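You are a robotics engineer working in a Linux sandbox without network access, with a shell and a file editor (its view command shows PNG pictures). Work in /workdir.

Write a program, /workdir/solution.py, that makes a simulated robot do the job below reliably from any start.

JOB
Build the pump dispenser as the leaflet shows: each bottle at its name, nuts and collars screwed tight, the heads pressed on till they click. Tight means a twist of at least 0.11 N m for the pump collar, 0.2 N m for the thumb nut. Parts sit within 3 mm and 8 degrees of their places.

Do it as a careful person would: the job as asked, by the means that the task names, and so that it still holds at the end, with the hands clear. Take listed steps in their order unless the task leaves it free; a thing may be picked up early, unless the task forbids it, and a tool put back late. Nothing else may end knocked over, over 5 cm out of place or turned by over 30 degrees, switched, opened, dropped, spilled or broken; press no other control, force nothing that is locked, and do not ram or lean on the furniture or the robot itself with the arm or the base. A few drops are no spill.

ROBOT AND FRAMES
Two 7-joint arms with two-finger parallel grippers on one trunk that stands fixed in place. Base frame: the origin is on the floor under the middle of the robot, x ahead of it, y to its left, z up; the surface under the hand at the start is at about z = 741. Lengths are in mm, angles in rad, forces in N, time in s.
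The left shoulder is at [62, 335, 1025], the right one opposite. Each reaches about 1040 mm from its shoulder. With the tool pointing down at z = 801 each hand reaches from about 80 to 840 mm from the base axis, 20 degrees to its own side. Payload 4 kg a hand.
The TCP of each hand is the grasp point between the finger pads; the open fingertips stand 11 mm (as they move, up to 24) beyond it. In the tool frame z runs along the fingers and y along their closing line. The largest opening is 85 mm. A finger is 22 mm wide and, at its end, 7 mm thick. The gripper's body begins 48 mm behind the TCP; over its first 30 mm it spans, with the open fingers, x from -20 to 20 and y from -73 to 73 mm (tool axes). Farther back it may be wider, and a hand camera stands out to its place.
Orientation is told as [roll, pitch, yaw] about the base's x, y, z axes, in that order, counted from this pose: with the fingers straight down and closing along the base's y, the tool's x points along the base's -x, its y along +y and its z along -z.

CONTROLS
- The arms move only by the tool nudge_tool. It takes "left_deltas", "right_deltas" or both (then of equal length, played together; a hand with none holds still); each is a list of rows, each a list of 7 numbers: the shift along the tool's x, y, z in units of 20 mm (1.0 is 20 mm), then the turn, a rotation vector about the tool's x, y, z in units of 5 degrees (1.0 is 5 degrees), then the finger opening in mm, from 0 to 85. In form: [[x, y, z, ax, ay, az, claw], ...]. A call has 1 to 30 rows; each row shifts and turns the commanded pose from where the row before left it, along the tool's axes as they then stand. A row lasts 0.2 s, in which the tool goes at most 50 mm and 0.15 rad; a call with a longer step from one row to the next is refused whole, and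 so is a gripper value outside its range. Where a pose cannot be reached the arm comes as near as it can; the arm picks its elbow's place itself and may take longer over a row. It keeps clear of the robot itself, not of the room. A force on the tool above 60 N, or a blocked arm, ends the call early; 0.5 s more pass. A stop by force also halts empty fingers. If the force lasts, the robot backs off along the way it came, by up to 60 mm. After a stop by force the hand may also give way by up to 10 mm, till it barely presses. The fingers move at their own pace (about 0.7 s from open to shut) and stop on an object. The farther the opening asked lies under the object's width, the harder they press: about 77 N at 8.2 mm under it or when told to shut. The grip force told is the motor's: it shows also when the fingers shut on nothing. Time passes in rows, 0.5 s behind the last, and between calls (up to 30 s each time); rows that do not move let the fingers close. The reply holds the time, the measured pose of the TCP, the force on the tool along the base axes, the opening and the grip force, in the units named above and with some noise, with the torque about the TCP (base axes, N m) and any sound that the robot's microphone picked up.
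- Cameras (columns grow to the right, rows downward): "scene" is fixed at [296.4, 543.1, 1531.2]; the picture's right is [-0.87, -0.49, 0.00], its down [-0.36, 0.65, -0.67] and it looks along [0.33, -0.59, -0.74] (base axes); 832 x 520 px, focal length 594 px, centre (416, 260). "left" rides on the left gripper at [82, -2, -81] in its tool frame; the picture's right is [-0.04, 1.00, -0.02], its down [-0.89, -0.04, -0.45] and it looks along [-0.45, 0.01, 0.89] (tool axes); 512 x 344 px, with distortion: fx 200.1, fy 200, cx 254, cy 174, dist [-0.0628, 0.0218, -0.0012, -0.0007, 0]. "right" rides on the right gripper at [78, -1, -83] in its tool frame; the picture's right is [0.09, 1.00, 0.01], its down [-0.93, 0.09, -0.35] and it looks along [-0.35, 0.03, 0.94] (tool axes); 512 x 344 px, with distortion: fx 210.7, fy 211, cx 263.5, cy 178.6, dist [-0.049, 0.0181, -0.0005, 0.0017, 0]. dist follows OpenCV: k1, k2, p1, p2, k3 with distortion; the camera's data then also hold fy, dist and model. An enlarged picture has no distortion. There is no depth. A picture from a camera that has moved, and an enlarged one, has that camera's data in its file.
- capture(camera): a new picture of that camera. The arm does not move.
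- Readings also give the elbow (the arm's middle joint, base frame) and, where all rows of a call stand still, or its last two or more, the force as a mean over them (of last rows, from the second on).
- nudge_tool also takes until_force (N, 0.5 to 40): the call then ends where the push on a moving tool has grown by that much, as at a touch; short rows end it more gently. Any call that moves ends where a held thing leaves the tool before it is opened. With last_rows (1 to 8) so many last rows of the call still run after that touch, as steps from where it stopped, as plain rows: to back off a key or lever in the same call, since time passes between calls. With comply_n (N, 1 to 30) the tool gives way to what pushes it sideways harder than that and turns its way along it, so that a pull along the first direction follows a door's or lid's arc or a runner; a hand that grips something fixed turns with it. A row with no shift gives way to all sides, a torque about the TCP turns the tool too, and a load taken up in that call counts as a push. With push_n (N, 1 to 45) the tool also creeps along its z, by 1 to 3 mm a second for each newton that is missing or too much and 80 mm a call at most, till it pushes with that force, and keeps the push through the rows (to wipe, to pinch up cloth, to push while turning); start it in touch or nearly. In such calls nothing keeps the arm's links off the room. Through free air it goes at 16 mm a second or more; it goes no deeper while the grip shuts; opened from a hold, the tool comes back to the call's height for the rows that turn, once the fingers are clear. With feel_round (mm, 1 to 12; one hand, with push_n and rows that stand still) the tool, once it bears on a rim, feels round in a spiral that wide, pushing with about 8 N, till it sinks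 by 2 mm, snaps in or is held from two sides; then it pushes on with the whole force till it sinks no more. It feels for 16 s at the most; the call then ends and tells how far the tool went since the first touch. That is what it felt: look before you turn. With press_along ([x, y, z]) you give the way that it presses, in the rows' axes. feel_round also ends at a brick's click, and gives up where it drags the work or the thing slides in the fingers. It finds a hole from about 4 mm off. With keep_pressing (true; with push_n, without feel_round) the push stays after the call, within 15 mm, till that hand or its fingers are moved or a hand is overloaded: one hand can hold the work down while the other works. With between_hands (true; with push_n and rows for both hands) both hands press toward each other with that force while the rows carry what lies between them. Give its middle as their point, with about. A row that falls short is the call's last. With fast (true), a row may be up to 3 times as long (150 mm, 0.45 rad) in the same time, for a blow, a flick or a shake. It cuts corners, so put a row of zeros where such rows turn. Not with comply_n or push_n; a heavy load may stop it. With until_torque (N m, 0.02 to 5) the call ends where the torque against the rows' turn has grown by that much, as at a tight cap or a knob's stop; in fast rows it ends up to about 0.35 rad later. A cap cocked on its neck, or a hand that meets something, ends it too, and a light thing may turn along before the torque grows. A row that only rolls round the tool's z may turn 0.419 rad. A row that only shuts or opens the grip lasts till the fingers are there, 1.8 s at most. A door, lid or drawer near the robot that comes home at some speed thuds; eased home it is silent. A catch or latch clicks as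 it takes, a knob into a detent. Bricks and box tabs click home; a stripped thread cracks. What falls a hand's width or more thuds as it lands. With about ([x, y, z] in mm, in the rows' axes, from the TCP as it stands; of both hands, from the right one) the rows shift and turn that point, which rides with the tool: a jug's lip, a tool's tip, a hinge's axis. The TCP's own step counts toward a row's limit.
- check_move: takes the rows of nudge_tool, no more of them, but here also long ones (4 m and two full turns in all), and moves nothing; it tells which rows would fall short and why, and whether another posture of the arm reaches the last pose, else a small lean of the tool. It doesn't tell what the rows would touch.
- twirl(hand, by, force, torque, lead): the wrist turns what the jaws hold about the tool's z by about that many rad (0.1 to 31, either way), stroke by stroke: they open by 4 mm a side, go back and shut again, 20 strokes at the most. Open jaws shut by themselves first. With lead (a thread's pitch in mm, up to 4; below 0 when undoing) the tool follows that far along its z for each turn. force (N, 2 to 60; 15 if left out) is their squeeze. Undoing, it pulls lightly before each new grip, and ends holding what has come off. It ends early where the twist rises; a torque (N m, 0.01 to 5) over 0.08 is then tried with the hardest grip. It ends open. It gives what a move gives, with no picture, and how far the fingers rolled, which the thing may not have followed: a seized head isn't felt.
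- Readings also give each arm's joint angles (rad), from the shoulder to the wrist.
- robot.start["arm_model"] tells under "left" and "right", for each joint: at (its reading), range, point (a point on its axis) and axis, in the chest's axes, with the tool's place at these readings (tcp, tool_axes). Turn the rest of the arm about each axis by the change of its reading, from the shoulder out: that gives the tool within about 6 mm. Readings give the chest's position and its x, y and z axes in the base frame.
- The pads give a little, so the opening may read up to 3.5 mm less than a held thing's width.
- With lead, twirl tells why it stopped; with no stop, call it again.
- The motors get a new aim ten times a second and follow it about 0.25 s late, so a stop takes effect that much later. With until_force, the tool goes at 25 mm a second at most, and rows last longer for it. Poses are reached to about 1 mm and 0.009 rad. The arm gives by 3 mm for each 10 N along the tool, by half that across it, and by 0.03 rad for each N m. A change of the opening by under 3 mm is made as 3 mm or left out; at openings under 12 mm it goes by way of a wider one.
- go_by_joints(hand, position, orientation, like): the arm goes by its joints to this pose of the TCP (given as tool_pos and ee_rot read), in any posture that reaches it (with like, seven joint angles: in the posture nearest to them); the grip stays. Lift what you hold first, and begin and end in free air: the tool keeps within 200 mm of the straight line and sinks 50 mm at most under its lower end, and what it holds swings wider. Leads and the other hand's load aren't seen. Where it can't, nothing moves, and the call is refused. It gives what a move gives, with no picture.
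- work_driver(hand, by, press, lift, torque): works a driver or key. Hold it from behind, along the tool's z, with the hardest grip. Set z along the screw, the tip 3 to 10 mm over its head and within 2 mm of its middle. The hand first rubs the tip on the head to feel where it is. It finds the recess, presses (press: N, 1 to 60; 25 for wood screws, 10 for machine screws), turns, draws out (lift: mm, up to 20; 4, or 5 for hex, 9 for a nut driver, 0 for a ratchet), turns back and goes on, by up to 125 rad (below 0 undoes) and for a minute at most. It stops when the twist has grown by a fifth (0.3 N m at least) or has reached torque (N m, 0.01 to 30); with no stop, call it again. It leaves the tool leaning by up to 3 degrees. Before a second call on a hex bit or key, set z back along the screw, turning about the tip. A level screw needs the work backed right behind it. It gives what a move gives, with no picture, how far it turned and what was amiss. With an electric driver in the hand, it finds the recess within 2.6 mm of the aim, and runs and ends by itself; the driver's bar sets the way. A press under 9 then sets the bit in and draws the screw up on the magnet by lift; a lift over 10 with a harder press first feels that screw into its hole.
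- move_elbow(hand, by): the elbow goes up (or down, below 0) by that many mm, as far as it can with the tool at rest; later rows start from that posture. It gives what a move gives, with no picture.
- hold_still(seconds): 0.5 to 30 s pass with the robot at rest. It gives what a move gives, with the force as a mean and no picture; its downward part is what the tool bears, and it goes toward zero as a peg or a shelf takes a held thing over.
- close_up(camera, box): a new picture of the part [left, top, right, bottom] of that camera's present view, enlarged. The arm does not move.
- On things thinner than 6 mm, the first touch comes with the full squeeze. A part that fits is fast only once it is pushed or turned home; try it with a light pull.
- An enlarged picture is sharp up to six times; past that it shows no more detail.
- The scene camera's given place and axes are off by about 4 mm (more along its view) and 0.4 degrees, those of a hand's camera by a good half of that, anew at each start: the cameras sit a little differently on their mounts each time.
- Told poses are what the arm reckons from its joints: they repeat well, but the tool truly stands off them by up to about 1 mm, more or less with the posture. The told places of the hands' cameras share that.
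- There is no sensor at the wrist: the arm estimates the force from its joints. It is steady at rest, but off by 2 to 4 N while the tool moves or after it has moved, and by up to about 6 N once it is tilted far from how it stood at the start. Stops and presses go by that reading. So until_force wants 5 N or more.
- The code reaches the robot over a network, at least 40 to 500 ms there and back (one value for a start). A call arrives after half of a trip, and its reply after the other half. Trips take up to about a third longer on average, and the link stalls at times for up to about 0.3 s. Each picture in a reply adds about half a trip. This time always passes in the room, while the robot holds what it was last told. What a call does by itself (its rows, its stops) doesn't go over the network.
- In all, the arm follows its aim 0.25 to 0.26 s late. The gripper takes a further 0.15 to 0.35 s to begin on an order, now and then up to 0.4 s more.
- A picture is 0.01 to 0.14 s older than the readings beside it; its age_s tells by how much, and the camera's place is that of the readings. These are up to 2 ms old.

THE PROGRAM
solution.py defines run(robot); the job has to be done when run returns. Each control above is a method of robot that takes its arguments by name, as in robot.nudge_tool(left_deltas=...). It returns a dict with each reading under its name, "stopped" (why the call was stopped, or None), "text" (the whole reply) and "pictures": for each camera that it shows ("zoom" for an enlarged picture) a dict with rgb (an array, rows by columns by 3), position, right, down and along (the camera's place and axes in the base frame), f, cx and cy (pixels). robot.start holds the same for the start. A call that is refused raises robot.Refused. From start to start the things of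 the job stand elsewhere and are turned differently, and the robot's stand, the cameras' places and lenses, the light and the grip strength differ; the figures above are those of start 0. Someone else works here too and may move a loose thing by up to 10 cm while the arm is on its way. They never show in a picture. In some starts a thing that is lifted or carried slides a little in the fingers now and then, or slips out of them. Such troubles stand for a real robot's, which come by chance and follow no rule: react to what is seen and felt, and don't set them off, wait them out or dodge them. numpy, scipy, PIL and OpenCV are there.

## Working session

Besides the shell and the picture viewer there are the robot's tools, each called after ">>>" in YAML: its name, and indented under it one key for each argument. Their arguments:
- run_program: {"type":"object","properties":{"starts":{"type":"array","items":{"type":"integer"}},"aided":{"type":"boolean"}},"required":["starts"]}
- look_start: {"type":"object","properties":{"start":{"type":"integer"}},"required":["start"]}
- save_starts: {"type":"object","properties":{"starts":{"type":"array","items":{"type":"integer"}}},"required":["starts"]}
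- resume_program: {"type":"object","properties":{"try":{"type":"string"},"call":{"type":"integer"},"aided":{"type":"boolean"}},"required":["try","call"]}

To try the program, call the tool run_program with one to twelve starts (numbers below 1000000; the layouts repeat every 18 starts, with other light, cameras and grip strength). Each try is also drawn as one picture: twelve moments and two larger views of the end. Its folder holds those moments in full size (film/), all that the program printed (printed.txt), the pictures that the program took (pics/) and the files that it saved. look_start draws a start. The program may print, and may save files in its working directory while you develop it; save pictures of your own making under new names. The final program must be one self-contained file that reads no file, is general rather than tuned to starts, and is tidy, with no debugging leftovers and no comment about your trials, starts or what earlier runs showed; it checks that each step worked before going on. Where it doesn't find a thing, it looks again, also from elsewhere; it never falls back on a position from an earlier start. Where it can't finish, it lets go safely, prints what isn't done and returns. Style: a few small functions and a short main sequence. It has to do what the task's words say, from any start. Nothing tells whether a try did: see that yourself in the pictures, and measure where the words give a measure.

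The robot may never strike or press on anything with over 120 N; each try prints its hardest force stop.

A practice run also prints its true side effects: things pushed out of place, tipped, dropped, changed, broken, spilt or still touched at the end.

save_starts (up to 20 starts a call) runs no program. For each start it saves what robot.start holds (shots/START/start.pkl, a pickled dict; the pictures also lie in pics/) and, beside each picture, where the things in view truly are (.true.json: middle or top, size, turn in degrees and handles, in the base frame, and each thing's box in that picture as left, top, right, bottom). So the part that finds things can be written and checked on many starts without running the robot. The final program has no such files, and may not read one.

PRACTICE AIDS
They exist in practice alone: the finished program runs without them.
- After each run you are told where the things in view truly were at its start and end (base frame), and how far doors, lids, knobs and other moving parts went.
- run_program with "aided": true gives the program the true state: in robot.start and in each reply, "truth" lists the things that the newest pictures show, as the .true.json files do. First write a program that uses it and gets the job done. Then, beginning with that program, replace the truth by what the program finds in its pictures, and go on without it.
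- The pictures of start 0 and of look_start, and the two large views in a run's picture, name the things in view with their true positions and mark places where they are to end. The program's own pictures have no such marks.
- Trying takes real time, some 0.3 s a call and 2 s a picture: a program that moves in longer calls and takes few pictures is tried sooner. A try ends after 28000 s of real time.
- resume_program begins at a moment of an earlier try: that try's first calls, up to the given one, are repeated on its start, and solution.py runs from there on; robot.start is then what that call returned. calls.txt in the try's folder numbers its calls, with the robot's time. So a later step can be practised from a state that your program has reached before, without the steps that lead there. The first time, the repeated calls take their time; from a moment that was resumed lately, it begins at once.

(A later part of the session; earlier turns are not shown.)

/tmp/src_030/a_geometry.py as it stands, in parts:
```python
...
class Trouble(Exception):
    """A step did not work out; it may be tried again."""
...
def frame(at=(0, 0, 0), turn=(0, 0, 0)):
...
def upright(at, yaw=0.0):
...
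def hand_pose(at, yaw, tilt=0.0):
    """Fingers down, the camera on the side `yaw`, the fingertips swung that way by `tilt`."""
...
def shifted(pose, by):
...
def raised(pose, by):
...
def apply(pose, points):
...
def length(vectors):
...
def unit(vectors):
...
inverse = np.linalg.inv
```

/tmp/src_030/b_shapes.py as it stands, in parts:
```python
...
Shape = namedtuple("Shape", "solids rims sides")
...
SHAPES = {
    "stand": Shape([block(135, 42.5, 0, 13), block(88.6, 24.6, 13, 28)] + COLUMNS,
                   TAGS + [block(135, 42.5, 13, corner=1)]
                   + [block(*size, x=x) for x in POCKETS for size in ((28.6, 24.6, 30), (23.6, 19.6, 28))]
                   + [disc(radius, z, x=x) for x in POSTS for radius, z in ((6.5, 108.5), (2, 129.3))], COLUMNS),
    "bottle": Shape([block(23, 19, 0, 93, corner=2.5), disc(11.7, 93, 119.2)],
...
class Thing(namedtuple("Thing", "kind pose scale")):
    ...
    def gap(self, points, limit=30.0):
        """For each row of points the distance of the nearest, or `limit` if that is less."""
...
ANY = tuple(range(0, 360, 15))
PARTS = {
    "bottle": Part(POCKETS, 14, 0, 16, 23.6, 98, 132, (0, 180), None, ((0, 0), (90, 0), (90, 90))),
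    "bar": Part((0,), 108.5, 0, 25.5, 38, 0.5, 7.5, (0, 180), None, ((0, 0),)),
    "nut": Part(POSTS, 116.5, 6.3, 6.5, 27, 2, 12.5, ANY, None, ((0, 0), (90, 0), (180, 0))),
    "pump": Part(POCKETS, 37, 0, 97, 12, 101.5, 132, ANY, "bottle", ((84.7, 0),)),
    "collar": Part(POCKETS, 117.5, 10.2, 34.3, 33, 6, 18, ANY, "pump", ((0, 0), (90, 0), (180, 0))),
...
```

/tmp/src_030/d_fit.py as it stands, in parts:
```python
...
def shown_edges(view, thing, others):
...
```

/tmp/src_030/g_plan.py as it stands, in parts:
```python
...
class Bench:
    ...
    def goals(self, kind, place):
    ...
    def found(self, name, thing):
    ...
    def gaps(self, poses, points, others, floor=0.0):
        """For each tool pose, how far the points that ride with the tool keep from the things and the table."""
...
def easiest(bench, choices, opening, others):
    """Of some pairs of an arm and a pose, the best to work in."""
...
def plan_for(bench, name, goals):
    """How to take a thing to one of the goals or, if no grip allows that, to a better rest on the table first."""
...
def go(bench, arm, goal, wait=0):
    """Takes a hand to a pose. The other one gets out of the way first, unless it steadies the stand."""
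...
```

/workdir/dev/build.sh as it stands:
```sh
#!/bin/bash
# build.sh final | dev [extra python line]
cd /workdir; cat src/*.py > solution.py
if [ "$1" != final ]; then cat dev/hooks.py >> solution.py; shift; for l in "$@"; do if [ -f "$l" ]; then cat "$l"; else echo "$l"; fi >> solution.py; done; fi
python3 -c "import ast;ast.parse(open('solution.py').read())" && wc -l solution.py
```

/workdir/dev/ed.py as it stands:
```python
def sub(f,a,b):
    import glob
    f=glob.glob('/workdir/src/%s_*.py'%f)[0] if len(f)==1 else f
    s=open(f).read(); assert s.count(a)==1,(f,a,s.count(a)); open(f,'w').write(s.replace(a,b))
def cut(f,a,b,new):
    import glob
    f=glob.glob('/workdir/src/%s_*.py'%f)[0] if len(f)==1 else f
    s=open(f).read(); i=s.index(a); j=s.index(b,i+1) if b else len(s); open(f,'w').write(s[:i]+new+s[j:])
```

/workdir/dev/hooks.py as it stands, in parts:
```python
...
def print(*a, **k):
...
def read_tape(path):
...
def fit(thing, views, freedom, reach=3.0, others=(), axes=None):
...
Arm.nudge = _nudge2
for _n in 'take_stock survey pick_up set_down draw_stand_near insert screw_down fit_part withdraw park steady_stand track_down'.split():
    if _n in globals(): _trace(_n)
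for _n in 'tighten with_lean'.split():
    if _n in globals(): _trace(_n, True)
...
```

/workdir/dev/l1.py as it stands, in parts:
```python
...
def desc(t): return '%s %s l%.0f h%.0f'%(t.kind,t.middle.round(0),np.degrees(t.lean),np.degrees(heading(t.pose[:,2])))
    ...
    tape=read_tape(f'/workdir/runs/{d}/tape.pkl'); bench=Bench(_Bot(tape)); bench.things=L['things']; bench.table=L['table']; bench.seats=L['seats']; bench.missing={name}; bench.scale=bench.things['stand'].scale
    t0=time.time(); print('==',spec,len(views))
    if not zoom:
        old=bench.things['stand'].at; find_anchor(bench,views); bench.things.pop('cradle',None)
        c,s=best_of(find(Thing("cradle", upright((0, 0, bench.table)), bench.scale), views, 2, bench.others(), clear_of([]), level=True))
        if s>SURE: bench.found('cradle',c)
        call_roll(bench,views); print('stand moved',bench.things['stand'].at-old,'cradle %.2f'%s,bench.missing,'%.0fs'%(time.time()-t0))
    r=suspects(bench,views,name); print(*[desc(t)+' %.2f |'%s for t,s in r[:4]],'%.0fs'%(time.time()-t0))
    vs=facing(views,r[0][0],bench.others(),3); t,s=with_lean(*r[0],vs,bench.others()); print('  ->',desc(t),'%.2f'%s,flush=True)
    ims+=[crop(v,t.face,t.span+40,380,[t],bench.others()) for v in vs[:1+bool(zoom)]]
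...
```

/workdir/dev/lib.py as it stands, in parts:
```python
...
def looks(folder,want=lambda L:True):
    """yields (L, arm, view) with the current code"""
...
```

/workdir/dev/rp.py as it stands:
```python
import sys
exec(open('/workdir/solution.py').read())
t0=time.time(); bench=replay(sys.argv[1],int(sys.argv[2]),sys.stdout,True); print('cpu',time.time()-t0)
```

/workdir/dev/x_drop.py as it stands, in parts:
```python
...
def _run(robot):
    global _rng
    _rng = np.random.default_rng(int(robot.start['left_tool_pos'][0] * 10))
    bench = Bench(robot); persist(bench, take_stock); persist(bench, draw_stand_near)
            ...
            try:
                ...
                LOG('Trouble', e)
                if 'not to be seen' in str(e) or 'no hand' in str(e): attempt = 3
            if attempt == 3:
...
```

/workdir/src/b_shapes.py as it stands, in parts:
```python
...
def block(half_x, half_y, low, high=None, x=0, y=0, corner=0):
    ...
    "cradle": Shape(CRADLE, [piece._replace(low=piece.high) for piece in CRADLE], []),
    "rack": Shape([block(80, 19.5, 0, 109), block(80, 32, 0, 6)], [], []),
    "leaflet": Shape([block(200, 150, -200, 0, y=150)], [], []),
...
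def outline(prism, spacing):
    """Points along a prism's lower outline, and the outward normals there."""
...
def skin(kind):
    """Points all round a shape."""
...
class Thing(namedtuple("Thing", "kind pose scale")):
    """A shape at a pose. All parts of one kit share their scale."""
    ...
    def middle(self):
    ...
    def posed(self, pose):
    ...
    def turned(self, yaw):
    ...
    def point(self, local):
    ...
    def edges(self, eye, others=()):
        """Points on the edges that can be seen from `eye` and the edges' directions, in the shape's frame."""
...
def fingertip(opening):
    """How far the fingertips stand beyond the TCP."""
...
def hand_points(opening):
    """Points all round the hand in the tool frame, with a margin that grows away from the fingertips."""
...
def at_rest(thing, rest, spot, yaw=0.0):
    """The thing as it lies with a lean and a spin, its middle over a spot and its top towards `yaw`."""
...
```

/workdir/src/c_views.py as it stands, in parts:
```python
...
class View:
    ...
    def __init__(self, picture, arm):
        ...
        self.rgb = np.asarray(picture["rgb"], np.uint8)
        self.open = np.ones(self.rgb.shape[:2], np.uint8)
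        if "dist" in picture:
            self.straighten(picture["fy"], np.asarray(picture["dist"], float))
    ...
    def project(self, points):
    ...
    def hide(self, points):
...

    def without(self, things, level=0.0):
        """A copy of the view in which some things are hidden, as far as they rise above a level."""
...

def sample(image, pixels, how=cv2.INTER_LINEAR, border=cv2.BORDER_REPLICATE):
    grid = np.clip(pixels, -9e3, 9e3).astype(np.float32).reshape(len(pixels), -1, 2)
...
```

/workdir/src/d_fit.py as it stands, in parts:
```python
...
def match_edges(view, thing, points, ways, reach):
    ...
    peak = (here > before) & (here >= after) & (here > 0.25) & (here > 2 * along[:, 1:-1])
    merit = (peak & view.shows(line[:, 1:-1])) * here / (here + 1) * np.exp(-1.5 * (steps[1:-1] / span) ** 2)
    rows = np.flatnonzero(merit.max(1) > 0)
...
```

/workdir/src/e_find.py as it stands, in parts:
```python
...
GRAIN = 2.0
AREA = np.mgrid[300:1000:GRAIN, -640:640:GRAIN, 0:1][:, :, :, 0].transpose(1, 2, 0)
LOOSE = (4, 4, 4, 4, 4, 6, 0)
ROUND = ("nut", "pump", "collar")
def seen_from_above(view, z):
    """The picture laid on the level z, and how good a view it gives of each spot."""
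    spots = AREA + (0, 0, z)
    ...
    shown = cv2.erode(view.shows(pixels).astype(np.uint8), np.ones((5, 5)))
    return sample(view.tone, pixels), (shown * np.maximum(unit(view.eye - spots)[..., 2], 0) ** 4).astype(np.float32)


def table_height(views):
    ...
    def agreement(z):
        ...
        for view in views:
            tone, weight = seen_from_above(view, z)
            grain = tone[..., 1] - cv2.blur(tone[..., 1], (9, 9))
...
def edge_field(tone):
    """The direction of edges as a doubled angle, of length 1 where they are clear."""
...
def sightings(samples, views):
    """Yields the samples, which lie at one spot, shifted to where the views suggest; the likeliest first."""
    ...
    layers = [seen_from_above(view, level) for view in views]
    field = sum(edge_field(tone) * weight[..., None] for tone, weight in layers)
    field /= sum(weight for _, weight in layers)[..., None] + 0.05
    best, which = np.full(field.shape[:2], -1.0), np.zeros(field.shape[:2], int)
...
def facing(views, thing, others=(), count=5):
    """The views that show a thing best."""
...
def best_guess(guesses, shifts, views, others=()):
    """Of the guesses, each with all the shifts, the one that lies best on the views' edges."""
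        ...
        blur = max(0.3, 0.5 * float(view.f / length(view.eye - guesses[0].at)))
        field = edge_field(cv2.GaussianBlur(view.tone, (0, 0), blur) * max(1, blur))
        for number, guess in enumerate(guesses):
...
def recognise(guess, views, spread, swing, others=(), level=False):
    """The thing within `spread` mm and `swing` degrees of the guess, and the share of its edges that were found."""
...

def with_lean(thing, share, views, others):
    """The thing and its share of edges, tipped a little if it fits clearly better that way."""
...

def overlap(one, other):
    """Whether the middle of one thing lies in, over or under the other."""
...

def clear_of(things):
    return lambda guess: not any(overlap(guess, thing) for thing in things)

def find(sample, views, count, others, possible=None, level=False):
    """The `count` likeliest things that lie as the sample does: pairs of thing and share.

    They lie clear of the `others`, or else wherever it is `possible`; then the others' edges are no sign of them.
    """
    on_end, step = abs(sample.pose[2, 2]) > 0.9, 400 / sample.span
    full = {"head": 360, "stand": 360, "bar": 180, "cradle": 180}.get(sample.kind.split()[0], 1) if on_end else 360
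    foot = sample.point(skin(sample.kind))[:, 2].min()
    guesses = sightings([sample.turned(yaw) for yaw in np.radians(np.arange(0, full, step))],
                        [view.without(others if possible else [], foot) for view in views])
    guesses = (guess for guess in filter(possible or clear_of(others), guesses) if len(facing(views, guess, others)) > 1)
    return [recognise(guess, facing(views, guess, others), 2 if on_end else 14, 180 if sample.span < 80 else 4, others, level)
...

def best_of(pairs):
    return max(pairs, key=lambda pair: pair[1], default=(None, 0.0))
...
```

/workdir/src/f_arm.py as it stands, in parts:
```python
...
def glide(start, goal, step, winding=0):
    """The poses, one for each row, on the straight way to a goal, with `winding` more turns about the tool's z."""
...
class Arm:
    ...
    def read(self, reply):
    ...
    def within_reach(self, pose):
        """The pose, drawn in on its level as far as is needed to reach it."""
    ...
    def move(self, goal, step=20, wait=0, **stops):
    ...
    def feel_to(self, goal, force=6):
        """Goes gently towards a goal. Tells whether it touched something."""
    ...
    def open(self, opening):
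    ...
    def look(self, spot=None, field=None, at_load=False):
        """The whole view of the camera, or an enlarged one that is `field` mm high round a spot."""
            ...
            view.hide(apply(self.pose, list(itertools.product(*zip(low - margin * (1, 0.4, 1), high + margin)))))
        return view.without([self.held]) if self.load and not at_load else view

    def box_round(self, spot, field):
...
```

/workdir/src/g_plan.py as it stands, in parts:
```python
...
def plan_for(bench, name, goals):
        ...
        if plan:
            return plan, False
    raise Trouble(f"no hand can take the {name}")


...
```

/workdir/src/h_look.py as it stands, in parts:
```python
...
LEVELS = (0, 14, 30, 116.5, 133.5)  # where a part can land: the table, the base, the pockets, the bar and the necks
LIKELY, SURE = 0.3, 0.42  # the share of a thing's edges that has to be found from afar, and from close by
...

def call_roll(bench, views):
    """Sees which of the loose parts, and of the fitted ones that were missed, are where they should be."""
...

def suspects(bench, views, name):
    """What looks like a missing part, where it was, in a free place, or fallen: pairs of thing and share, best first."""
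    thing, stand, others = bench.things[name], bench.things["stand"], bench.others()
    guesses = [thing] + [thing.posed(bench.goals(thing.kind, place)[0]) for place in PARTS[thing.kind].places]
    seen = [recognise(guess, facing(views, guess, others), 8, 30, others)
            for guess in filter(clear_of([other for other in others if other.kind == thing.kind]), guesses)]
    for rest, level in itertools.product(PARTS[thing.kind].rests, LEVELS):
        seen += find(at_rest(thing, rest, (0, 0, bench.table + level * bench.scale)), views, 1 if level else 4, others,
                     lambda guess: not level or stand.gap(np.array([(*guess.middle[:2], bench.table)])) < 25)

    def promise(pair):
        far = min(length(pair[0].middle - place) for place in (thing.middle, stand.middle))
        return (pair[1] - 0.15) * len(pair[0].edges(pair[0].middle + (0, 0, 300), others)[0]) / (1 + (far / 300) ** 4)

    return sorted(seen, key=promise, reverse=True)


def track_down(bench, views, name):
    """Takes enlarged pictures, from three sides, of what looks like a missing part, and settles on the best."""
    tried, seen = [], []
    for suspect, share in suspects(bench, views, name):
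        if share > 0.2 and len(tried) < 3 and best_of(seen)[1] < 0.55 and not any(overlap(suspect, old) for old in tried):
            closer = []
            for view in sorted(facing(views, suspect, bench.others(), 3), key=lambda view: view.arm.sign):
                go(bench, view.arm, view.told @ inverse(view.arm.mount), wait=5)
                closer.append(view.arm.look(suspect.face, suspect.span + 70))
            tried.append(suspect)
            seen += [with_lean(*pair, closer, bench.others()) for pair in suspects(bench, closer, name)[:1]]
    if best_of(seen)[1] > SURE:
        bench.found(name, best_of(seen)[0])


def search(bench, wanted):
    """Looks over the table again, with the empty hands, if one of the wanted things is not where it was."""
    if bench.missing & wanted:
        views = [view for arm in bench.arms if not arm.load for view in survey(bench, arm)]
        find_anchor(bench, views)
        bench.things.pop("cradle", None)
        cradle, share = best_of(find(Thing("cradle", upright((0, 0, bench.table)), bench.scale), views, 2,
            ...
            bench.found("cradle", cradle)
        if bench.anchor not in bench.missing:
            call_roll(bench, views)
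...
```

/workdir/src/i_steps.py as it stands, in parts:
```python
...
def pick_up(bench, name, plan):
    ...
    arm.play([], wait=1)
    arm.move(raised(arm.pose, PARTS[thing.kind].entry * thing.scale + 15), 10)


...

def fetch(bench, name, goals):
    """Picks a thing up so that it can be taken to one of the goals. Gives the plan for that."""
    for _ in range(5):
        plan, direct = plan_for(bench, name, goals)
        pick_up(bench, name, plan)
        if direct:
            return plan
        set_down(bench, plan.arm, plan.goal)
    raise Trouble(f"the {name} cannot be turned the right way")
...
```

```bash
cd /workdir && python3 - <<'E'
exec(open('dev/ed.py').read())
cut('c','    def without(','def sample(','''    def hide_thing(self, thing):
        for solid in SHAPES[thing.kind].solids:
            foot = outline(solid, 3.0)[0]
            self.hide(thing.point(np.vstack([foot, foot + (0, 0, solid.high - solid.low)])))

    def without(self, things):
        """A copy of the view in which the edges of known things do not count as signs of others."""
        view = copy.copy(self)
        view.open, view.telling = self.open.copy(), self.telling.copy()
        for thing in things:
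            if not SHAPES[thing.kind].rims:
                view.hide_thing(thing)
                continue
            spots = thing.point(shown_edges(self, thing, ())[0])
            for pixel, far in zip(np.round(self.project(spots)).astype(int).tolist(), length(spots - self.eye)):
                cv2.circle(view.telling, pixel, int(1 + 1.8 * self.f / far), 0, -1)
        return view

    def shows(self, pixels):
        return sample(self.open, pixels, cv2.INTER_NEAREST, cv2.BORDER_CONSTANT) > 0

    def tells(self, pixels):
        return self.shows(pixels) & (sample(self.telling, pixels, cv2.INTER_NEAREST) > 0)


''')
sub('c','''        self.open = np.ones(self.rgb.shape[:2], np.uint8)
''','''        self.open, self.telling = np.ones((2, *self.rgb.shape[:2]), np.uint8)
''')
sub('f','''        return view.without([self.held]) if self.load and not at_load else view
''','''        if self.load and not at_load:
            view.hide_thing(self.held)
        return view
''')
sub('d','view.shows(line[:, 1:-1])','view.tells(line[:, 1:-1])')
sub('e','''    return sample(view.tone, pixels), (shown * np.maximum(unit(view.eye - spots)[..., 2], 0) ** 4).astype(np.float32)
''','''    weight = shown * np.maximum(unit(view.eye - spots)[..., 2], 0) ** 4
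    return sample(view.tone, pixels), weight.astype(np.float32), view.tells(pixels)
''')
sub('e','and how good a view it gives of each spot."""','how good a view it gives of each spot, and where its edges count."""')
sub('e','tone, weight = seen_from_above(view, z)','tone, weight, _ = seen_from_above(view, z)')
sub('e','''    field = sum(edge_field(tone) * weight[..., None] for tone, weight in layers)
    field /= sum(weight for _, weight in layers)''','''    field = sum(edge_field(tone) * (weight * tells)[..., None] for tone, weight, tells in layers)
    field /= sum(weight for _, weight, _ in layers)''')
sub('e','''blur) * max(1, blur))''','''blur) * max(1, blur)) * view.telling[..., None]''')
cut('e','def find(sample','def best_of(','''def find(sample, views, count, others, possible=None, level=False):
    """The `count` likeliest things that lie as the sample does, clear of the others or else where it is `possible`."""
    on_end, step = abs(sample.pose[2, 2]) > 0.9, 400 / sample.span
    full = {"head": 360, "stand": 360, "bar": 180, "cradle": 180}.get(sample.kind.split()[0], 1) if on_end else 360
    guesses = sightings([sample.turned(yaw) for yaw in np.radians(np.arange(0, full, step))], views)
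    guesses = (guess for guess in filter(possible or clear_of(others), guesses) if len(facing(views, guess, others)) > 1)
    return [recognise(guess, facing(views, guess, others), 2 if on_end else 14, 180 if sample.span < 80 else 4, others, level)
            for guess in itertools.islice(guesses, count)]


''')
cut('h','def suspects(','def search(','''def suspects(bench, views, name):
    """What looks like a missing part, where it was, in a free place, or fallen: pairs of thing and share, best first."""
    thing, stand, others = bench.things[name], bench.things["stand"], bench.others()
    views = [view.without(others) for view in views]
    guesses = [thing] + [thing.posed(bench.goals(thing.kind, place)[0]) for place in PARTS[thing.kind].places]
    seen = [recognise(guess, facing(views, guess, others), 8, 30, others)
            for guess in filter(clear_of([other for other in others if other.kind == thing.kind]), guesses)]
    for rest, level in itertools.product(PARTS[thing.kind].rests, LEVELS):
        seen += find(at_rest(thing, rest, (0, 0, bench.table + level * bench.scale)), views, 1 if level else 4, others,
                     lambda guess: not level or stand.gap(np.array([(*guess.middle[:2], bench.table)])) < 25)

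    def promise(pair):
        suspect, share = pair
        far = min(length(suspect.middle - place) for place in (thing.middle, stand.middle))
        cells = np.round(suspect.point(suspect.edges(suspect.middle + (0, 0, 1000))[0])[:, :2] / GRAIN)
        return (share - 0.12) * np.sqrt(len(np.unique(cells, axis=0))) / (1 + (far / 300) ** 4)

    return sorted(seen, key=promise, reverse=True)


def track_down(bench, views, name):
    """Takes enlarged pictures, from three sides, of what looks like a missing part, and settles on the best."""
    tried, seen, others = [], [], bench.others()
    for suspect, share in suspects(bench, views, name):
        if share > 0.12 and len(tried) < 3 and best_of(seen)[1] < 0.5 and clear_of(tried)(suspect):
            tried.append(suspect)
            closer = []
            for view in sorted(facing(views, suspect, others, 3), key=lambda view: view.arm.sign):
                go(bench, view.arm, view.told @ inverse(view.arm.mount), wait=5)
                closer.append(view.arm.look(suspect.face, suspect.span + 80))
            for thing, own_share in suspects(bench, closer, name)[:1]:
                thing, share = with_lean(*recognise(thing, closer, 2, 12, others), closer, others)
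                seen.append((thing, min(share, 2 * own_share)))
    if best_of(seen)[1] > SURE:
        bench.found(name, best_of(seen)[0])


''')
sub('h','''bench.scale), views, 2,
                                     bench.others(), clear_of([]), level=True))''','''bench.scale), views, 3,
                                     bench.others(), level=True))''')
sub('/workdir/dev/l1.py','2, bench.others(), clear_of([]), level=True','3, bench.others(), level=True')
sub('/workdir/dev/l1.py','with_lean(*r[0],vs','with_lean(*recognise(r[0],vs,2,12,bench.others()),vs')
E
(python3 dev/l1.py /tmp/a.png "030_start5:214:262:bottle 3" "030_start5:488:543:head 3" "030_start5:674:729:pump 1" "030_start7:64:82:bottle 1" > /tmp/o1 2>&1 & python3 dev/l1.py /tmp/b.png "029_start1:137:155:nut 1" "030_start7:590:643:pump 3" "031_start7:74:83:head 1:z" "030_start5:405:411:nut 1:z" "030_start5:158:164:bottle 2:z" > /tmp/o2 2>&1; wait); cat /tmp/o1 /tmp/o2; python3 dev/mont.py /tmp/c.png 1 1 /tmp/a.png /tmp/b.png
```

```text
== 030_start5:214:262:bottle 3 18
stand moved [ 0.1 -0.3  0. ] cradle 0.14 {'bottle 3'} 11s
bottle [551. 164. 744.] l86 h-94 0.27 | bottle [ 668. -155.  806.] l0 h0 0.21 | bottle [ 676. -161.  806.] l0 h0 0.20 | bottle [ 673. -164.  792.] l0 h0 0.20 | 51s
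Traceback (most recent call last):
  File "/workdir/dev/l1.py", line 16, in <module>
    vs=facing(views,r[0][0],bench.others(),3); t,s=with_lean(*recognise(r[0],vs,2,12,bench.others()),vs,bench.others()); print('  ->',desc(t),'%.2f'%s,flush=True)
                                                              ~~~~~~~~~^^^^^^^^^^^^^^^^^^^^^^^^^^^^^
  File "/workdir/src/e_find.py", line 98, in recognise
    sights = np.vstack([guess.at] + [np.linspace(guess.at, view.eye, 30) for view in views])
                        ^^^^^^^^
AttributeError: 'tuple' object has no attribute 'at'
== 029_start1:137:155:nut 1 9
stand moved [ 0.6 -1.7  0. ] cradle 0.16 {'nut 1'} 5s
nut [742. 125. 750.] l180 h0 0.57 | nut [740. 125. 750.] l0 h0 0.61 | nut [555. 168. 752.] l93 h-20 0.40 | nut [562. 223. 749.] l87 h-112 0.41 | 15s
Traceback (most recent call last):
  File "/workdir/dev/l1.py", line 16, in <module>
    vs=facing(views,r[0][0],bench.others(),3); t,s=with_lean(*recognise(r[0],vs,2,12,bench.others()),vs,bench.others()); print('  ->',desc(t),'%.2f'%s,flush=True)
                                                              ~~~~~~~~~^^^^^^^^^^^^^^^^^^^^^^^^^^^^^
  File "/workdir/src/e_find.py", line 98, in recognise
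    sights = np.vstack([guess.at] + [np.linspace(guess.at, view.eye, 30) for view in views])
                        ^^^^^^^^
AttributeError: 'tuple' object has no attribute 'at'
```

```bash
cd /workdir && python3 - <<'E'
exec(open('dev/ed.py').read())
cut('h','''        bench.things.pop("cradle", None)''','''        if bench.anchor not in''','''        find_cradle(bench, views)
''')
sub('h','def call_roll(','''def find_cradle(bench, views):
    """Finds what the bar lay on, if that shows by now."""
    bench.things.pop("cradle", None)
    sample, others = Thing("cradle", upright((0, 0, bench.table)), bench.scale), bench.others()
    cradle, share = best_of(find(sample, [view.without(others) for view in views], 3, others,
                                 lambda guess: length(guess.at - bench.bar_rest) < 120, level=True))
    if share > LIKELY:
        bench.found("cradle", cradle)


def call_roll(''')
sub('/workdir/dev/l1.py','recognise(r[0],vs','recognise(r[0][0],vs')
cut('/workdir/dev/l1.py',"; bench.things.pop('cradle',None)","        call_roll","; find_cradle(bench,views); s='cradle' in bench.things\n")
E
(python3 dev/l1.py /tmp/a.png "030_start5:214:262:bottle 3" "030_start5:488:543:head 3" "030_start5:674:729:pump 1" "030_start7:64:82:bottle 1" > /tmp/o1 2>&1 & python3 dev/l1.py /tmp/b.png "029_start1:137:155:nut 1" "030_start7:590:643:pump 3" "031_start7:74:83:head 1:z" "030_start5:405:411:nut 1:z" "030_start5:158:164:bottle 2:z" > /tmp/o2 2>&1; wait); cat /tmp/o1 /tmp/o2; python3 dev/mont.py /tmp/c.png 1 1 /tmp/a.png /tmp/b.png
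```

```text
== 030_start5:214:262:bottle 3 18
Traceback (most recent call last):
  File "/workdir/dev/l1.py", line 11, in <module>
    old=bench.things['stand'].at; find_anchor(bench,views); find_cradle(bench,views); s='cradle' in bench.things
                                                            ~~~~~~~~~~~^^^^^^^^^^^^^
  File "/workdir/src/h_look.py", line 86, in find_cradle
    cradle, share = best_of(find(sample, [view.without(others) for view in views], 3, others,
                            ~~~~^^^^^^^^^^^^^^^^^^^^^^^^^^^^^^^^^^^^^^^^^^^^^^^^^^^^^^^^^^^^^
  File "/workdir/src/e_find.py", line 135, in find
    for guess in itertools.islice(guesses, count)]
                 ~~~~~~~~~~~~~~~~^^^^^^^^^^^^^^^^
  File "/workdir/src/e_find.py", line 133, in <genexpr>
    guesses = (guess for guess in filter(possible or clear_of(others), guesses) if len(facing(views, guess, others)) > 1)
                                  ~~~~~~^^^^^^^^^^^^^^^^^^^^^^^^^^^^^^^^^^^^^^^
  File "/workdir/src/h_look.py", line 87, in <lambda>
    lambda guess: length(guess.at - bench.bar_rest) < 120, level=True))
                         ~~~~~~~~~^~~~~~~~~~~~~~~~
TypeError: unsupported operand type(s) for -: 'float' and 'NoneType'
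== 029_start1:137:155:nut 1 9
Traceback (most recent call last):
  File "/workdir/dev/l1.py", line 11, in <module>
    old=bench.things['stand'].at; find_anchor(bench,views); find_cradle(bench,views); s='cradle' in bench.things
                                                            ~~~~~~~~~~~^^^^^^^^^^^^^
  File "/workdir/src/h_look.py", line 86, in find_cradle
    cradle, share = best_of(find(sample, [view.without(others) for view in views], 3, others,
                            ~~~~^^^^^^^^^^^^^^^^^^^^^^^^^^^^^^^^^^^^^^^^^^^^^^^^^^^^^^^^^^^^^
  File "/workdir/src/e_find.py", line 135, in find
    for guess in itertools.islice(guesses, count)]
                 ~~~~~~~~~~~~~~~~^^^^^^^^^^^^^^^^
  File "/workdir/src/e_find.py", line 133, in <genexpr>
    guesses = (guess for guess in filter(possible or clear_of(others), guesses) if len(facing(views, guess, others)) > 1)
                                  ~~~~~~^^^^^^^^^^^^^^^^^^^^^^^^^^^^^^^^^^^^^^^
  File "/workdir/src/h_look.py", line 87, in <lambda>
    lambda guess: length(guess.at - bench.bar_rest) < 120, level=True))
                         ~~~~~~~~~^~~~~~~~~~~~~~~~
TypeError: unsupported operand type(s) for -: 'float' and 'NoneType'
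```

```bash
cd /workdir && python3 - <<'E'
exec(open('dev/ed.py').read())
sub('/workdir/dev/l1.py',"    t0=time.time(); print","    bench.bar_rest=[x['things']['bar 1'][1][:3,3] for x in read_tape(f'/workdir/runs/{d}/looks.pkl') if x['things']][0]\n    t0=time.time(); print")
E
(python3 dev/l1.py /tmp/a.png "030_start5:214:262:bottle 3" "030_start5:488:543:head 3" "030_start5:674:729:pump 1" "030_start7:64:82:bottle 1" > /tmp/o1 2>&1 & python3 dev/l1.py /tmp/b.png "029_start1:137:155:nut 1" "030_start7:590:643:pump 3" "031_start7:74:83:head 1:z" "030_start5:405:411:nut 1:z" "030_start5:158:164:bottle 2:z" > /tmp/o2 2>&1; wait); cat /tmp/o1 /tmp/o2 | tail -40; python3 dev/mont.py /tmp/c.png 1 1 /tmp/a.png /tmp/b.png
```

```text
== 030_start5:214:262:bottle 3 18
stand moved [ 0.1 -0.3  0. ] cradle 0.00 {'bottle 3'} 11s
bottle [551. 164. 744.] l86 h-94 0.27 | bottle [ 668. -155.  806.] l0 h0 0.21 | bottle [ 676. -161.  806.] l0 h0 0.20 | bottle [ 673. -164.  792.] l0 h0 0.20 | 51s
  -> bottle [551. 164. 739.] l85 h-94 0.44
== 030_start5:488:543:head 3 18
stand moved [0.1 0.8 0. ] cradle 1.00 {'nut 2', 'head 3', 'bottle 3'} 7s
head [ 557. -515.  739.] l0 h0 0.49 | head [ 627. -441.  739.] l0 h0 0.42 | head [ 557. -513.  739.] l180 h51 0.44 | head [ 628. -438.  739.] l180 h-26 0.41 | 62s
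  -> head [ 557. -515.  739.] l0 h0 0.56
== 030_start5:674:729:pump 1 18
stand moved [0.1 1.1 0. ] cradle 1.00 {'pump 1', 'bottle 3', 'head 3'} 7s
pump [606. -12. 750.] l77 h96 0.18 | pump [606.  -9. 768.] l78 h92 0.16 | pump [551.  68. 734.] l87 h-95 0.15 | pump [856. 585. 740.] l80 h-6 0.26 | 21s
  -> pump [608. -10. 749.] l79 h106 0.26
== 030_start7:64:82:bottle 1 9
stand moved [0.5 0.4 0. ] cradle 1.00 {'bottle 1'} 10s
bottle [596.  -9. 883.] l93 h-78 0.31 | bottle [ 705. -110.  786.] l90 h-76 0.27 | bottle [602.  -3. 865.] l96 h-75 0.26 | bottle [654. -22. 806.] l0 h0 0.29 | 38s
  -> bottle [603. -17. 874.] l99 h-79 0.47
== 029_start1:137:155:nut 1 9
stand moved [ 0.6 -1.7  0. ] cradle 1.00 {'nut 1'} 5s
nut [742. 125. 750.] l180 h0 0.57 | nut [740. 125. 750.] l0 h0 0.61 | nut [591. 210. 751.] l91 h-97 0.33 | nut [648.  78. 752.] l85 h-81 0.28 | 16s
  -> nut [741. 125. 750.] l180 h0 0.50
== 030_start7:590:643:pump 3 18
stand moved [0.9 0.8 0. ] cradle 1.00 {'pump 3', 'collar 2', 'pump 2', 'pump 1'} 7s
pump [ 594. -194.  744.] l85 h165 0.55 | pump [ 601. -184.  744.] l85 h131 0.48 | pump [ 622. -203.  745.] l90 h-31 0.29 | pump [ 598. -188.  746.] l88 h140 0.24 | 20s
  -> pump [ 594. -193.  745.] l85 h165 0.57
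== 031_start7:74:83:head 1:z 4
head [482. -64. 746.] l85 h-104 0.60 | head [482. -64. 746.] l85 h-104 0.50 | head [482. -63. 743.] l0 h0 0.37 | head [493. -66. 747.] l88 h-106 0.36 | 24s
  -> head [483. -64. 744.] l85 h-104 0.56
== 030_start5:405:411:nut 1:z 3
nut [704. 229. 738.] l180 h0 0.72 | nut [704. 229. 738.] l0 h0 0.57 | nut [706. 224. 743.] l89 h104 0.30 | nut [706. 224. 742.] l90 h113 0.25 | 5s
  -> nut [704. 229. 738.] l180 h0 0.73
== 030_start5:158:164:bottle 2:z 3
bottle [ 662. -128.  767.] l91 h-85 0.31 | bottle [664. -91. 770.] l88 h95 0.32 | bottle [731. -80. 751.] l89 h-81 0.32 | bottle [732. -84. 754.] l92 h-80 0.29 | 29s
  -> bottle [ 663. -131.  765.] l91 h-85 0.36
```

```bash
cd /workdir && python3 - <<'E'
exec(open('dev/ed.py').read())
cut('e','def with_lean(','def overlap(','''def with_lean(guess, views, others):
    """The thing near a guess, tipped a little if it fits clearly better that way, and the share of its edges.

    Those of its edges that could as well be the others' count half.
    """
    views = facing(views, guess, others)
    pivot, shifts = frame(guess.face), np.mgrid[-6:7:2, -6:7:2, -6:10:3].reshape(3, -1).T
    guesses = [guess.posed(pivot @ frame(turn=0.17 * unit(np.array([x, y, 0]))) @ inverse(pivot) @ guess.pose)
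               for x in (-1, 0, 1) for y in (-1, 0, 1)]
    straight = recognise(guess, views, 2, 12, others)
    tipped = best_of(recognise(best_guess([guess], shifts, views), views, 2, 12, others) for guess in guesses)
    thing, share = tipped if tipped[1] > straight[1] + 0.08 else straight
    return thing, (share + fit(thing, [view.without(others) for view in views], FIXED, 0.7, others)[1]) / 2


''')
sub('e','LOOSE = (4, 4, 4, 4, 4, 6, 0)','LOOSE, FIXED = (4, 4, 4, 4, 4, 6, 0), (0.1, 0.1, 0, 0, 0, 0, 0)')
cut('h','def suspects(','def search(','''def suspects(bench, views, name):
    """What looks like a missing part, where it was, in a free place, or fallen: pairs of thing and share, best first."""
    thing, stand, others = bench.things[name], bench.things["stand"], bench.others()
    part, masked, fallen = PARTS[thing.kind], [view.without(others) for view in views], []
    placed = filter(clear_of([other for other in others if other.kind == thing.kind]),
                    [thing] + [thing.posed(bench.goals(thing.kind, place)[0]) for place in part.places])
    for rest, level in itertools.product(part.rests, LEVELS):
        fallen += find(at_rest(thing, rest, (0, 0, bench.table + level * bench.scale)), masked, 1 if level else 3, others,
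                       lambda guess: not level or stand.gap(np.array([(*guess.middle[:2], bench.table)])) < 10)

    def promise(pair):
        suspect, share = pair
        far = min(length(suspect.middle - place) for place in (thing.middle, stand.middle))
        cells = np.round(suspect.point(suspect.edges(suspect.middle + (0, 0, 1000))[0])[:, :2] / GRAIN)
        return (0.12 - share) * np.sqrt(len(np.unique(cells, axis=0))) / (1 + (far / 300) ** 4)

    seen = sorted(fallen, key=promise)[:4] + [recognise(guess, facing(views, guess, others), 14, 30, others)
                                              for guess in placed]
    return sorted((with_lean(guess, views, others) for guess, share in seen if share > 0.15), key=promise)


def track_down(bench, views, name):
    """Takes enlarged pictures, from three sides, of what looks like a missing part, and settles on the best."""
    tried, seen = [], []
    for suspect, _ in suspects(bench, views, name):
        if len(tried) < 3 and best_of(seen)[1] < 0.5 and clear_of(tried)(suspect):
            tried.append(suspect)
            closer = []
            for view in sorted(facing(views, suspect, bench.others(), 3), key=lambda view: view.arm.sign):
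                go(bench, view.arm, view.told @ inverse(view.arm.mount), wait=5)
                closer.append(view.arm.look(suspect.face, suspect.span + 80))
            seen += suspects(bench, closer, name)[:1] if closer else []
    if best_of(seen)[1] > SURE:
        bench.found(name, best_of(seen)[0])


''')
sub('/workdir/dev/l1.py',"t,s=with_lean(*recognise(r[0][0],vs,2,12,bench.others()),vs,bench.others()); print('  ->',desc(t),'%.2f'%s,flush=True)","t,s=r[0]")
sub('/workdir/dev/hooks.py',"'tighten with_lean'","'tighten'")
E
(python3 dev/l1.py /tmp/a.png "030_start5:214:262:bottle 3" "030_start5:674:729:pump 1" "030_start7:64:82:bottle 1" "030_start7:82:86:bottle 1:z" "030_start7:442:448:pump 1:z" > /tmp/o1 2>&1 & python3 dev/l1.py /tmp/b.png "030_start5:140:158:bottle 2" "030_start5:158:164:bottle 2:z" "030_start5:294:300:bar 1:z" "030_start7:138:144:bottle 2:z" > /tmp/o2 2>&1; wait); cat /tmp/o1 /tmp/o2 | tail -40; python3 dev/mont.py /tmp/c.png 1 1 /tmp/a.png /tmp/b.png
```

```text
== 030_start5:214:262:bottle 3 18
stand moved [ 0.1 -0.3  0. ] cradle 0.00 {'bottle 3'} 12s
bottle [ 667. -154.  812.] l10 h-25 0.61 | bottle [ 667. -154.  812.] l10 h-25 0.61 | bottle [ 667. -154.  812.] l10 h-25 0.59 | bottle [ 665. -154.  801.] l10 h-24 0.37 | 69s
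== 030_start5:674:729:pump 1 18
stand moved [0.1 1.1 0. ] cradle 1.00 {'bottle 3', 'pump 1', 'head 3'} 7s
pump [608.  -7. 755.] l67 h106 0.22 | pump [607.  -8. 766.] l77 h100 0.19 | pump [656. -32. 832.] l0 h0 0.13 | pump [ 673. -145.  832.] l0 h0 0.13 | 41s
== 030_start7:64:82:bottle 1 9
stand moved [0.5 0.4 0. ] cradle 1.00 {'bottle 1'} 10s
bottle [653. -22. 806.] l0 h0 0.55 | bottle [601.  -8. 889.] l88 h-77 0.35 | bottle [606.  -6. 874.] l92 h-77 0.27 | bottle [ 696. -111.  780.] l89 h-77 0.26 | 48s
== 030_start7:82:86:bottle 1:z 2
bottle [653. -22. 806.] l0 h0 0.63 | bottle [653. -22. 806.] l0 h0 0.63 | bottle [ 677. -119.  767.] l92 h-78 0.51 | bottle [ 679. -129.  748.] l89 h-77 0.52 | 33s
== 030_start7:442:448:pump 1:z 4
pump [642. -75. 768.] l84 h-79 0.36 | pump [581. 132. 743.] l85 h73 0.33 | pump [574. 127. 744.] l82 h86 0.30 | pump [575.  94. 740.] l81 h-91 0.26 | 20s
== 030_start5:140:158:bottle 2 9
stand moved [ 0.8 -0.7  0. ] cradle 0.00 {'bottle 2'} 10s
bottle [726. -74. 761.] l91 h-80 0.69 | bottle [722. -49. 760.] l92 h99 0.49 | bottle [729. -72. 760.] l88 h-83 0.37 | bottle [728. -52. 749.] l91 h99 0.34 | 65s
== 030_start5:158:164:bottle 2:z 3
bottle [727. -76. 759.] l91 h-80 0.77 | bottle [727. -75. 760.] l91 h-81 0.46 | bottle [663. -88. 774.] l89 h95 0.46 | bottle [ 660. -133.  777.] l80 h-84 0.31 | 38s
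== 030_start5:294:300:bar 1:z 3
bar [551.  14. 741.] l16 h-3 0.76 | bar [549. -47. 741.] l15 h-2 0.56 | bar [554.  76. 739.] l4 h-8 0.48 | bar [555. 102. 737.] l7 h-115 0.34 | 28s
== 030_start7:138:144:bottle 2:z 3
bottle [629. 130. 768.] l93 h161 0.67 | bottle [652. 122. 769.] l92 h-19 0.58 | bottle [652. 122. 769.] l92 h-19 0.58 | bottle [626. -10. 775.] l87 h-77 0.27 | 34s
```

View /tmp/c.png

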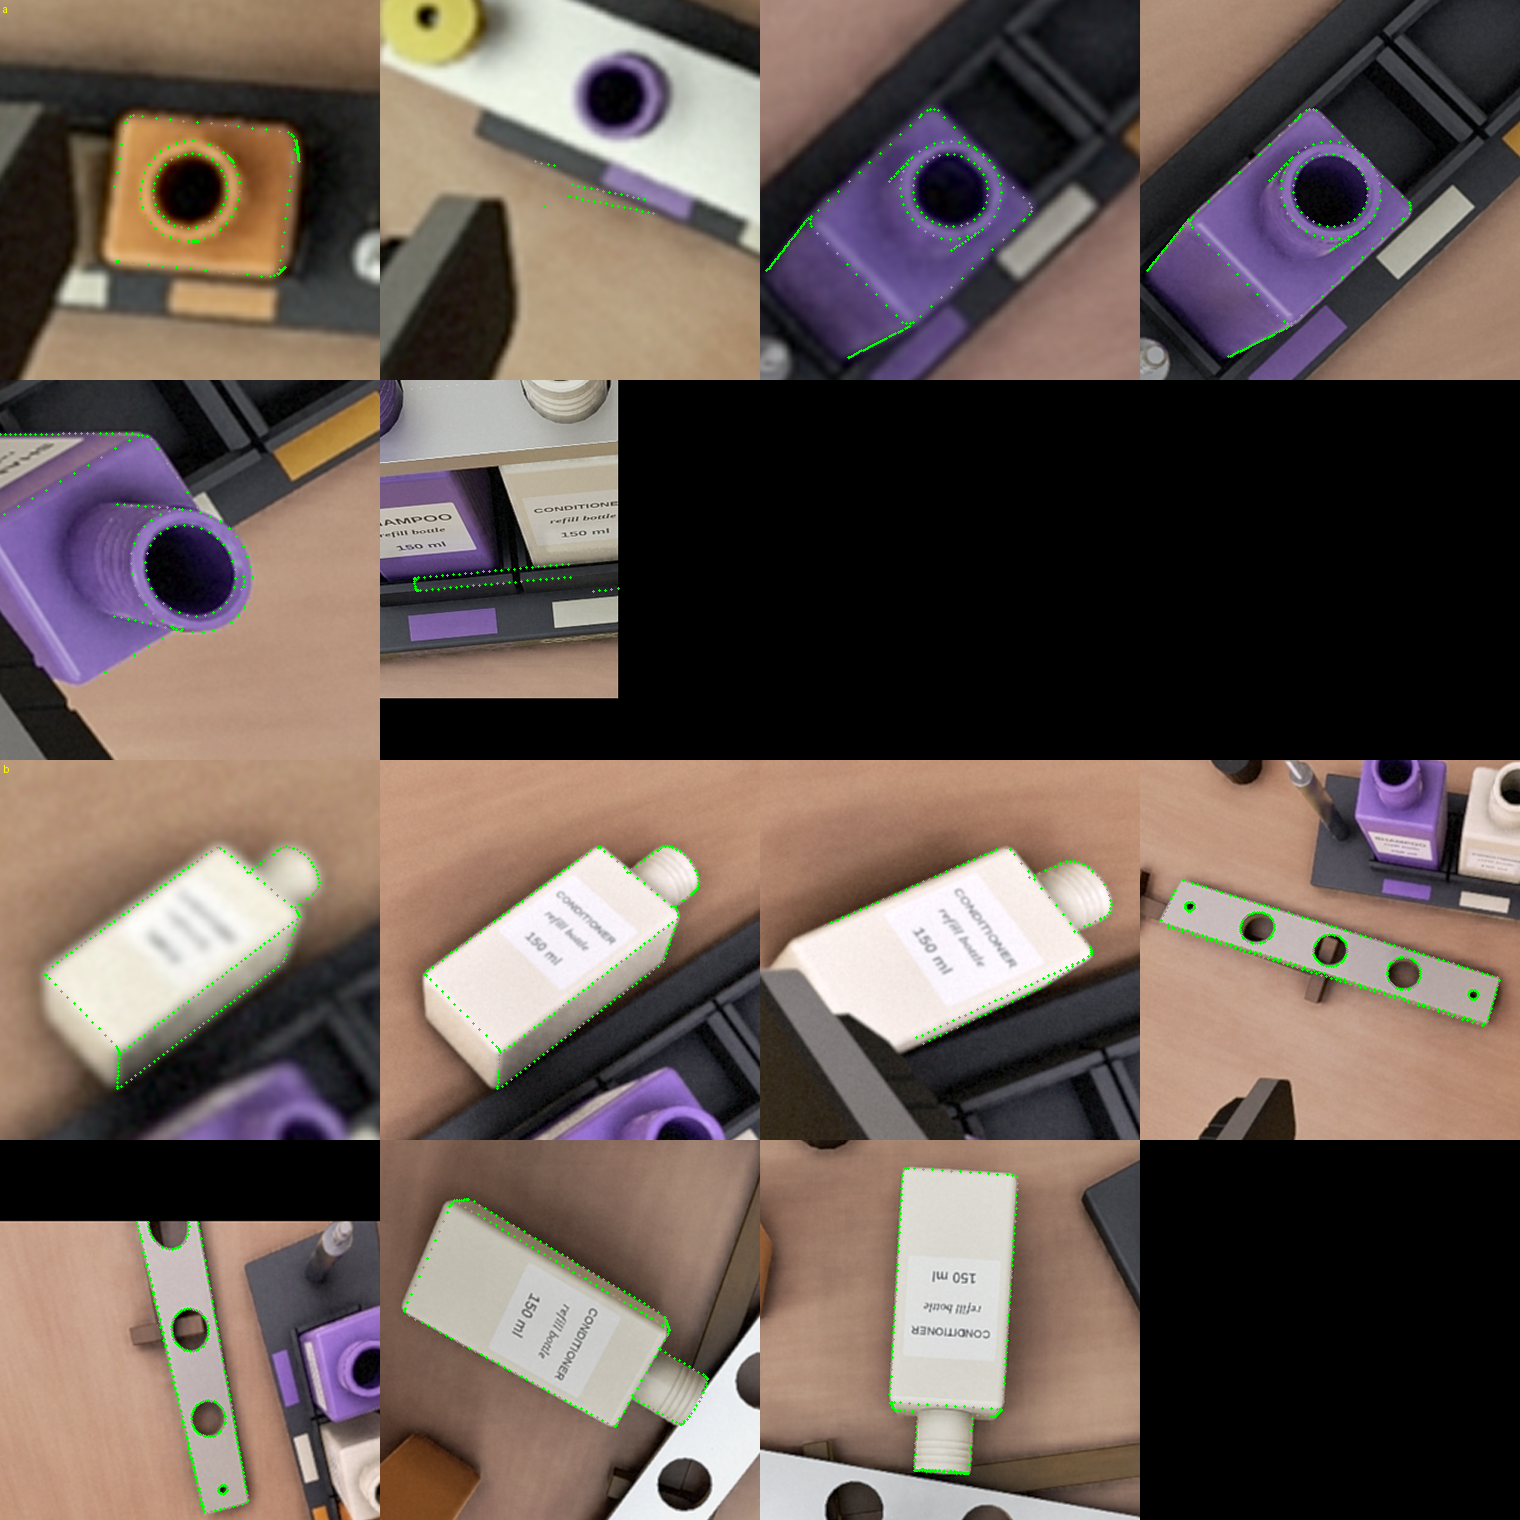

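```bash
cd /workdir && python3 - <<'E'
exec(open('dev/ed.py').read())
sub('b','"rack": Shape([block(80, 19.5, 0, 109), block(80, 32, 0, 6)], [], []),','"rack": Shape([block(80, 19.5, 100, 109), block(80, 32, 0, 6)] + [block(5, 19.5, 6, 100, x=x) for x in (-75, 75)],\n                  [], []),')
cut('h','def suspects(','def track_down(','''def suspects(bench, views, name):
    """What looks like a missing part, where it was, in a free place, or fallen: pairs of thing and share, best first."""
    thing, stand, others = bench.things[name], bench.things["stand"], bench.others()
    part, masked = PARTS[thing.kind], [view.without(others) for view in views]

    def possible(guess):
        points = guess.point(skin(guess.kind))
        gap = min(other.gap(points) for other in others)
        return gap > -6.3 and (gap < 8 or points[:, 2].min() < bench.table + 5)

    def promise(pair):
        suspect, share = pair
        far = min(length(suspect.middle - place) for place in (thing.middle, stand.middle))
        cells = np.round(suspect.point(suspect.edges(suspect.middle + (0, 0, 1000))[0])[:, :2] / GRAIN)
        return (0.12 - share) * np.sqrt(len(np.unique(cells, axis=0))) / (1 + (far / 300) ** 4)

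    samples = [at_rest(thing, rest, (0, 0, bench.table + level * bench.scale)) for rest in part.rests for level in LEVELS]
    seen = sorted((pair for sample in samples for pair in find(sample, masked, 3, others, possible)), key=promise)[:4]
    for guess in [thing] + [thing.posed(bench.goals(thing.kind, place)[0]) for place in part.places]:
        if not any(overlap(guess, other) for other in others if other.kind == thing.kind):
            seen.append(recognise(guess, facing(views, guess, others), 14, 30, others))
    return sorted((with_lean(guess, views, others) for guess, share in seen if share > 0.15), key=promise)


''')
cut('e','def clear_of(','def best_of(','''def find(sample, views, count, others, possible=None):
    """Up to `count` likely things that lie as the sample does, clear of the others or else where it is `possible`."""
    on_end, step = abs(sample.pose[2, 2]) > 0.9, 400 / sample.span
    full = {"head": 360, "stand": 360, "bar": 180, "cradle": 180}.get(sample.kind.split()[0], 1) if on_end else 360
    possible = possible or (lambda guess: not any(overlap(guess, other) for other in others))
    guesses = sightings([sample.turned(yaw) for yaw in np.radians(np.arange(0, full, step))], views)
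    guesses = (guess for guess in itertools.islice(guesses, count ** 2) if possible(guess) and facing(views, guess, others)[1:])
    return [recognise(guess, facing(views, guess, others), 2 if on_end else 14, 180 if sample.span < 80 else 4, others, level)
            for guess in itertools.islice(guesses, count)]


''')
sub('h','clear_of(tried)(suspect)','not any(overlap(suspect, old) for old in tried)')
sub('g','''            return plan, False
    raise Trouble(f"no hand can take the {name}")
''','''            return plan, False
    return None, False
''')
sub('i','''    arm.move(raised(arm.pose, PARTS[thing.kind].entry * thing.scale + 15), 10)
''','''    arm.move(raised(arm.pose, 15 + (PARTS[thing.kind].entry * thing.scale if thing.stands else 10)), 10)
''')
sub('i','''        plan, direct = plan_for(bench, name, goals)
''','''        plan, direct = plan_for(bench, name, goals)
        if not plan:
            rake_out(bench, name)
            raise Trouble(f"the {name} lay where no hand could take it")
''')
sub('i','def fetch(','''def rake_out(bench, name):
    """Drags a thing into the open under the shut fingertips."""
    thing, others = bench.things[name], bench.others(name)
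    points = thing.point(skin(thing.kind))
    top = points[points[:, 2] > points[:, 2].max() - 4].mean(0)
    way = max((apply(upright((0, 0, 0), yaw), (50, 0, 0)) for yaw in np.radians(ANY)),
              key=lambda way: sum(min(other.gap(points + way * t, 50) for other in others) for t in (0.2, 0.5, 1)) - way[0] / 4)
    poses = [hand_pose(top, yaw, tilt) @ frame((0, 0, -fingertip(0))) for yaw in np.radians(ANY[::2]) for tilt in (0, 0.3, 0.6)]
    poses = [pose for pose in poses if bench.gaps(glide(pose, shifted(pose, way), 10), hand_points(0), others).min() > 2]
    arm, pose = easiest(bench, list(itertools.product(bench.arms, poses)), 0, others)
    arm.claw = 0
    go(bench, arm, raised(pose, 30))
    bench.missing.add(name)
    arm.feel_to(raised(pose, -10), 6)
    arm.move(arm.within_reach(shifted(arm.pose, way)), 5)


def fetch(''')
sub('/workdir/dev/hooks.py',"track_down'","track_down rake_out'")
sub('/workdir/dev/x_drop.py'," or 'no hand' in str(e)","")
E
(python3 dev/l1.py /tmp/a.png "030_start5:674:729:pump 1" "030_start5:140:158:bottle 2" "030_start5:488:543:head 3" > /tmp/o1 2>&1 & python3 dev/l1.py /tmp/b.png "030_start7:590:643:pump 3" "030_start7:120:138:bottle 2" "030_start5:276:294:bar 1" > /tmp/o2 2>&1; wait); cat /tmp/o1 /tmp/o2 | tail -40;  dev/build.sh dev; (python3 dev/rp.py 027_start2 40 > /tmp/o1 2>&1 & python3 dev/rp.py 030_start5 40 > /tmp/o2 2>&1; wait); grep -h -A20 "find bar" /tmp/o1 /tmp/o2 | cut -c1-250
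```

```text
== 030_start5:674:729:pump 1 18
Traceback (most recent call last):
  File "/workdir/dev/l1.py", line 12, in <module>
    old=bench.things['stand'].at; find_anchor(bench,views); find_cradle(bench,views); s='cradle' in bench.things
                                  ~~~~~~~~~~~^^^^^^^^^^^^^
  File "/workdir/src/h_look.py", line 75, in find_anchor
    seen, share = best_of(find(old, views, 3, bench.others("stand", *bench.seats), level=True))
                          ~~~~^^^^^^^^^^^^^^^^^^^^^^^^^^^^^^^^^^^^^^^^^^^^^^^^^^^^^^^^^^^^^^^^
TypeError: find() got an unexpected keyword argument 'level'
== 030_start7:590:643:pump 3 18
Traceback (most recent call last):
  File "/workdir/dev/l1.py", line 12, in <module>
    old=bench.things['stand'].at; find_anchor(bench,views); find_cradle(bench,views); s='cradle' in bench.things
                                  ~~~~~~~~~~~^^^^^^^^^^^^^
  File "/workdir/src/h_look.py", line 75, in find_anchor
    seen, share = best_of(find(old, views, 3, bench.others("stand", *bench.seats), level=True))
                          ~~~~^^^^^^^^^^^^^^^^^^^^^^^^^^^^^^^^^^^^^^^^^^^^^^^^^^^^^^^^^^^^^^^^
TypeError: find() got an unexpected keyword argument 'level'
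1673 solution.py
```

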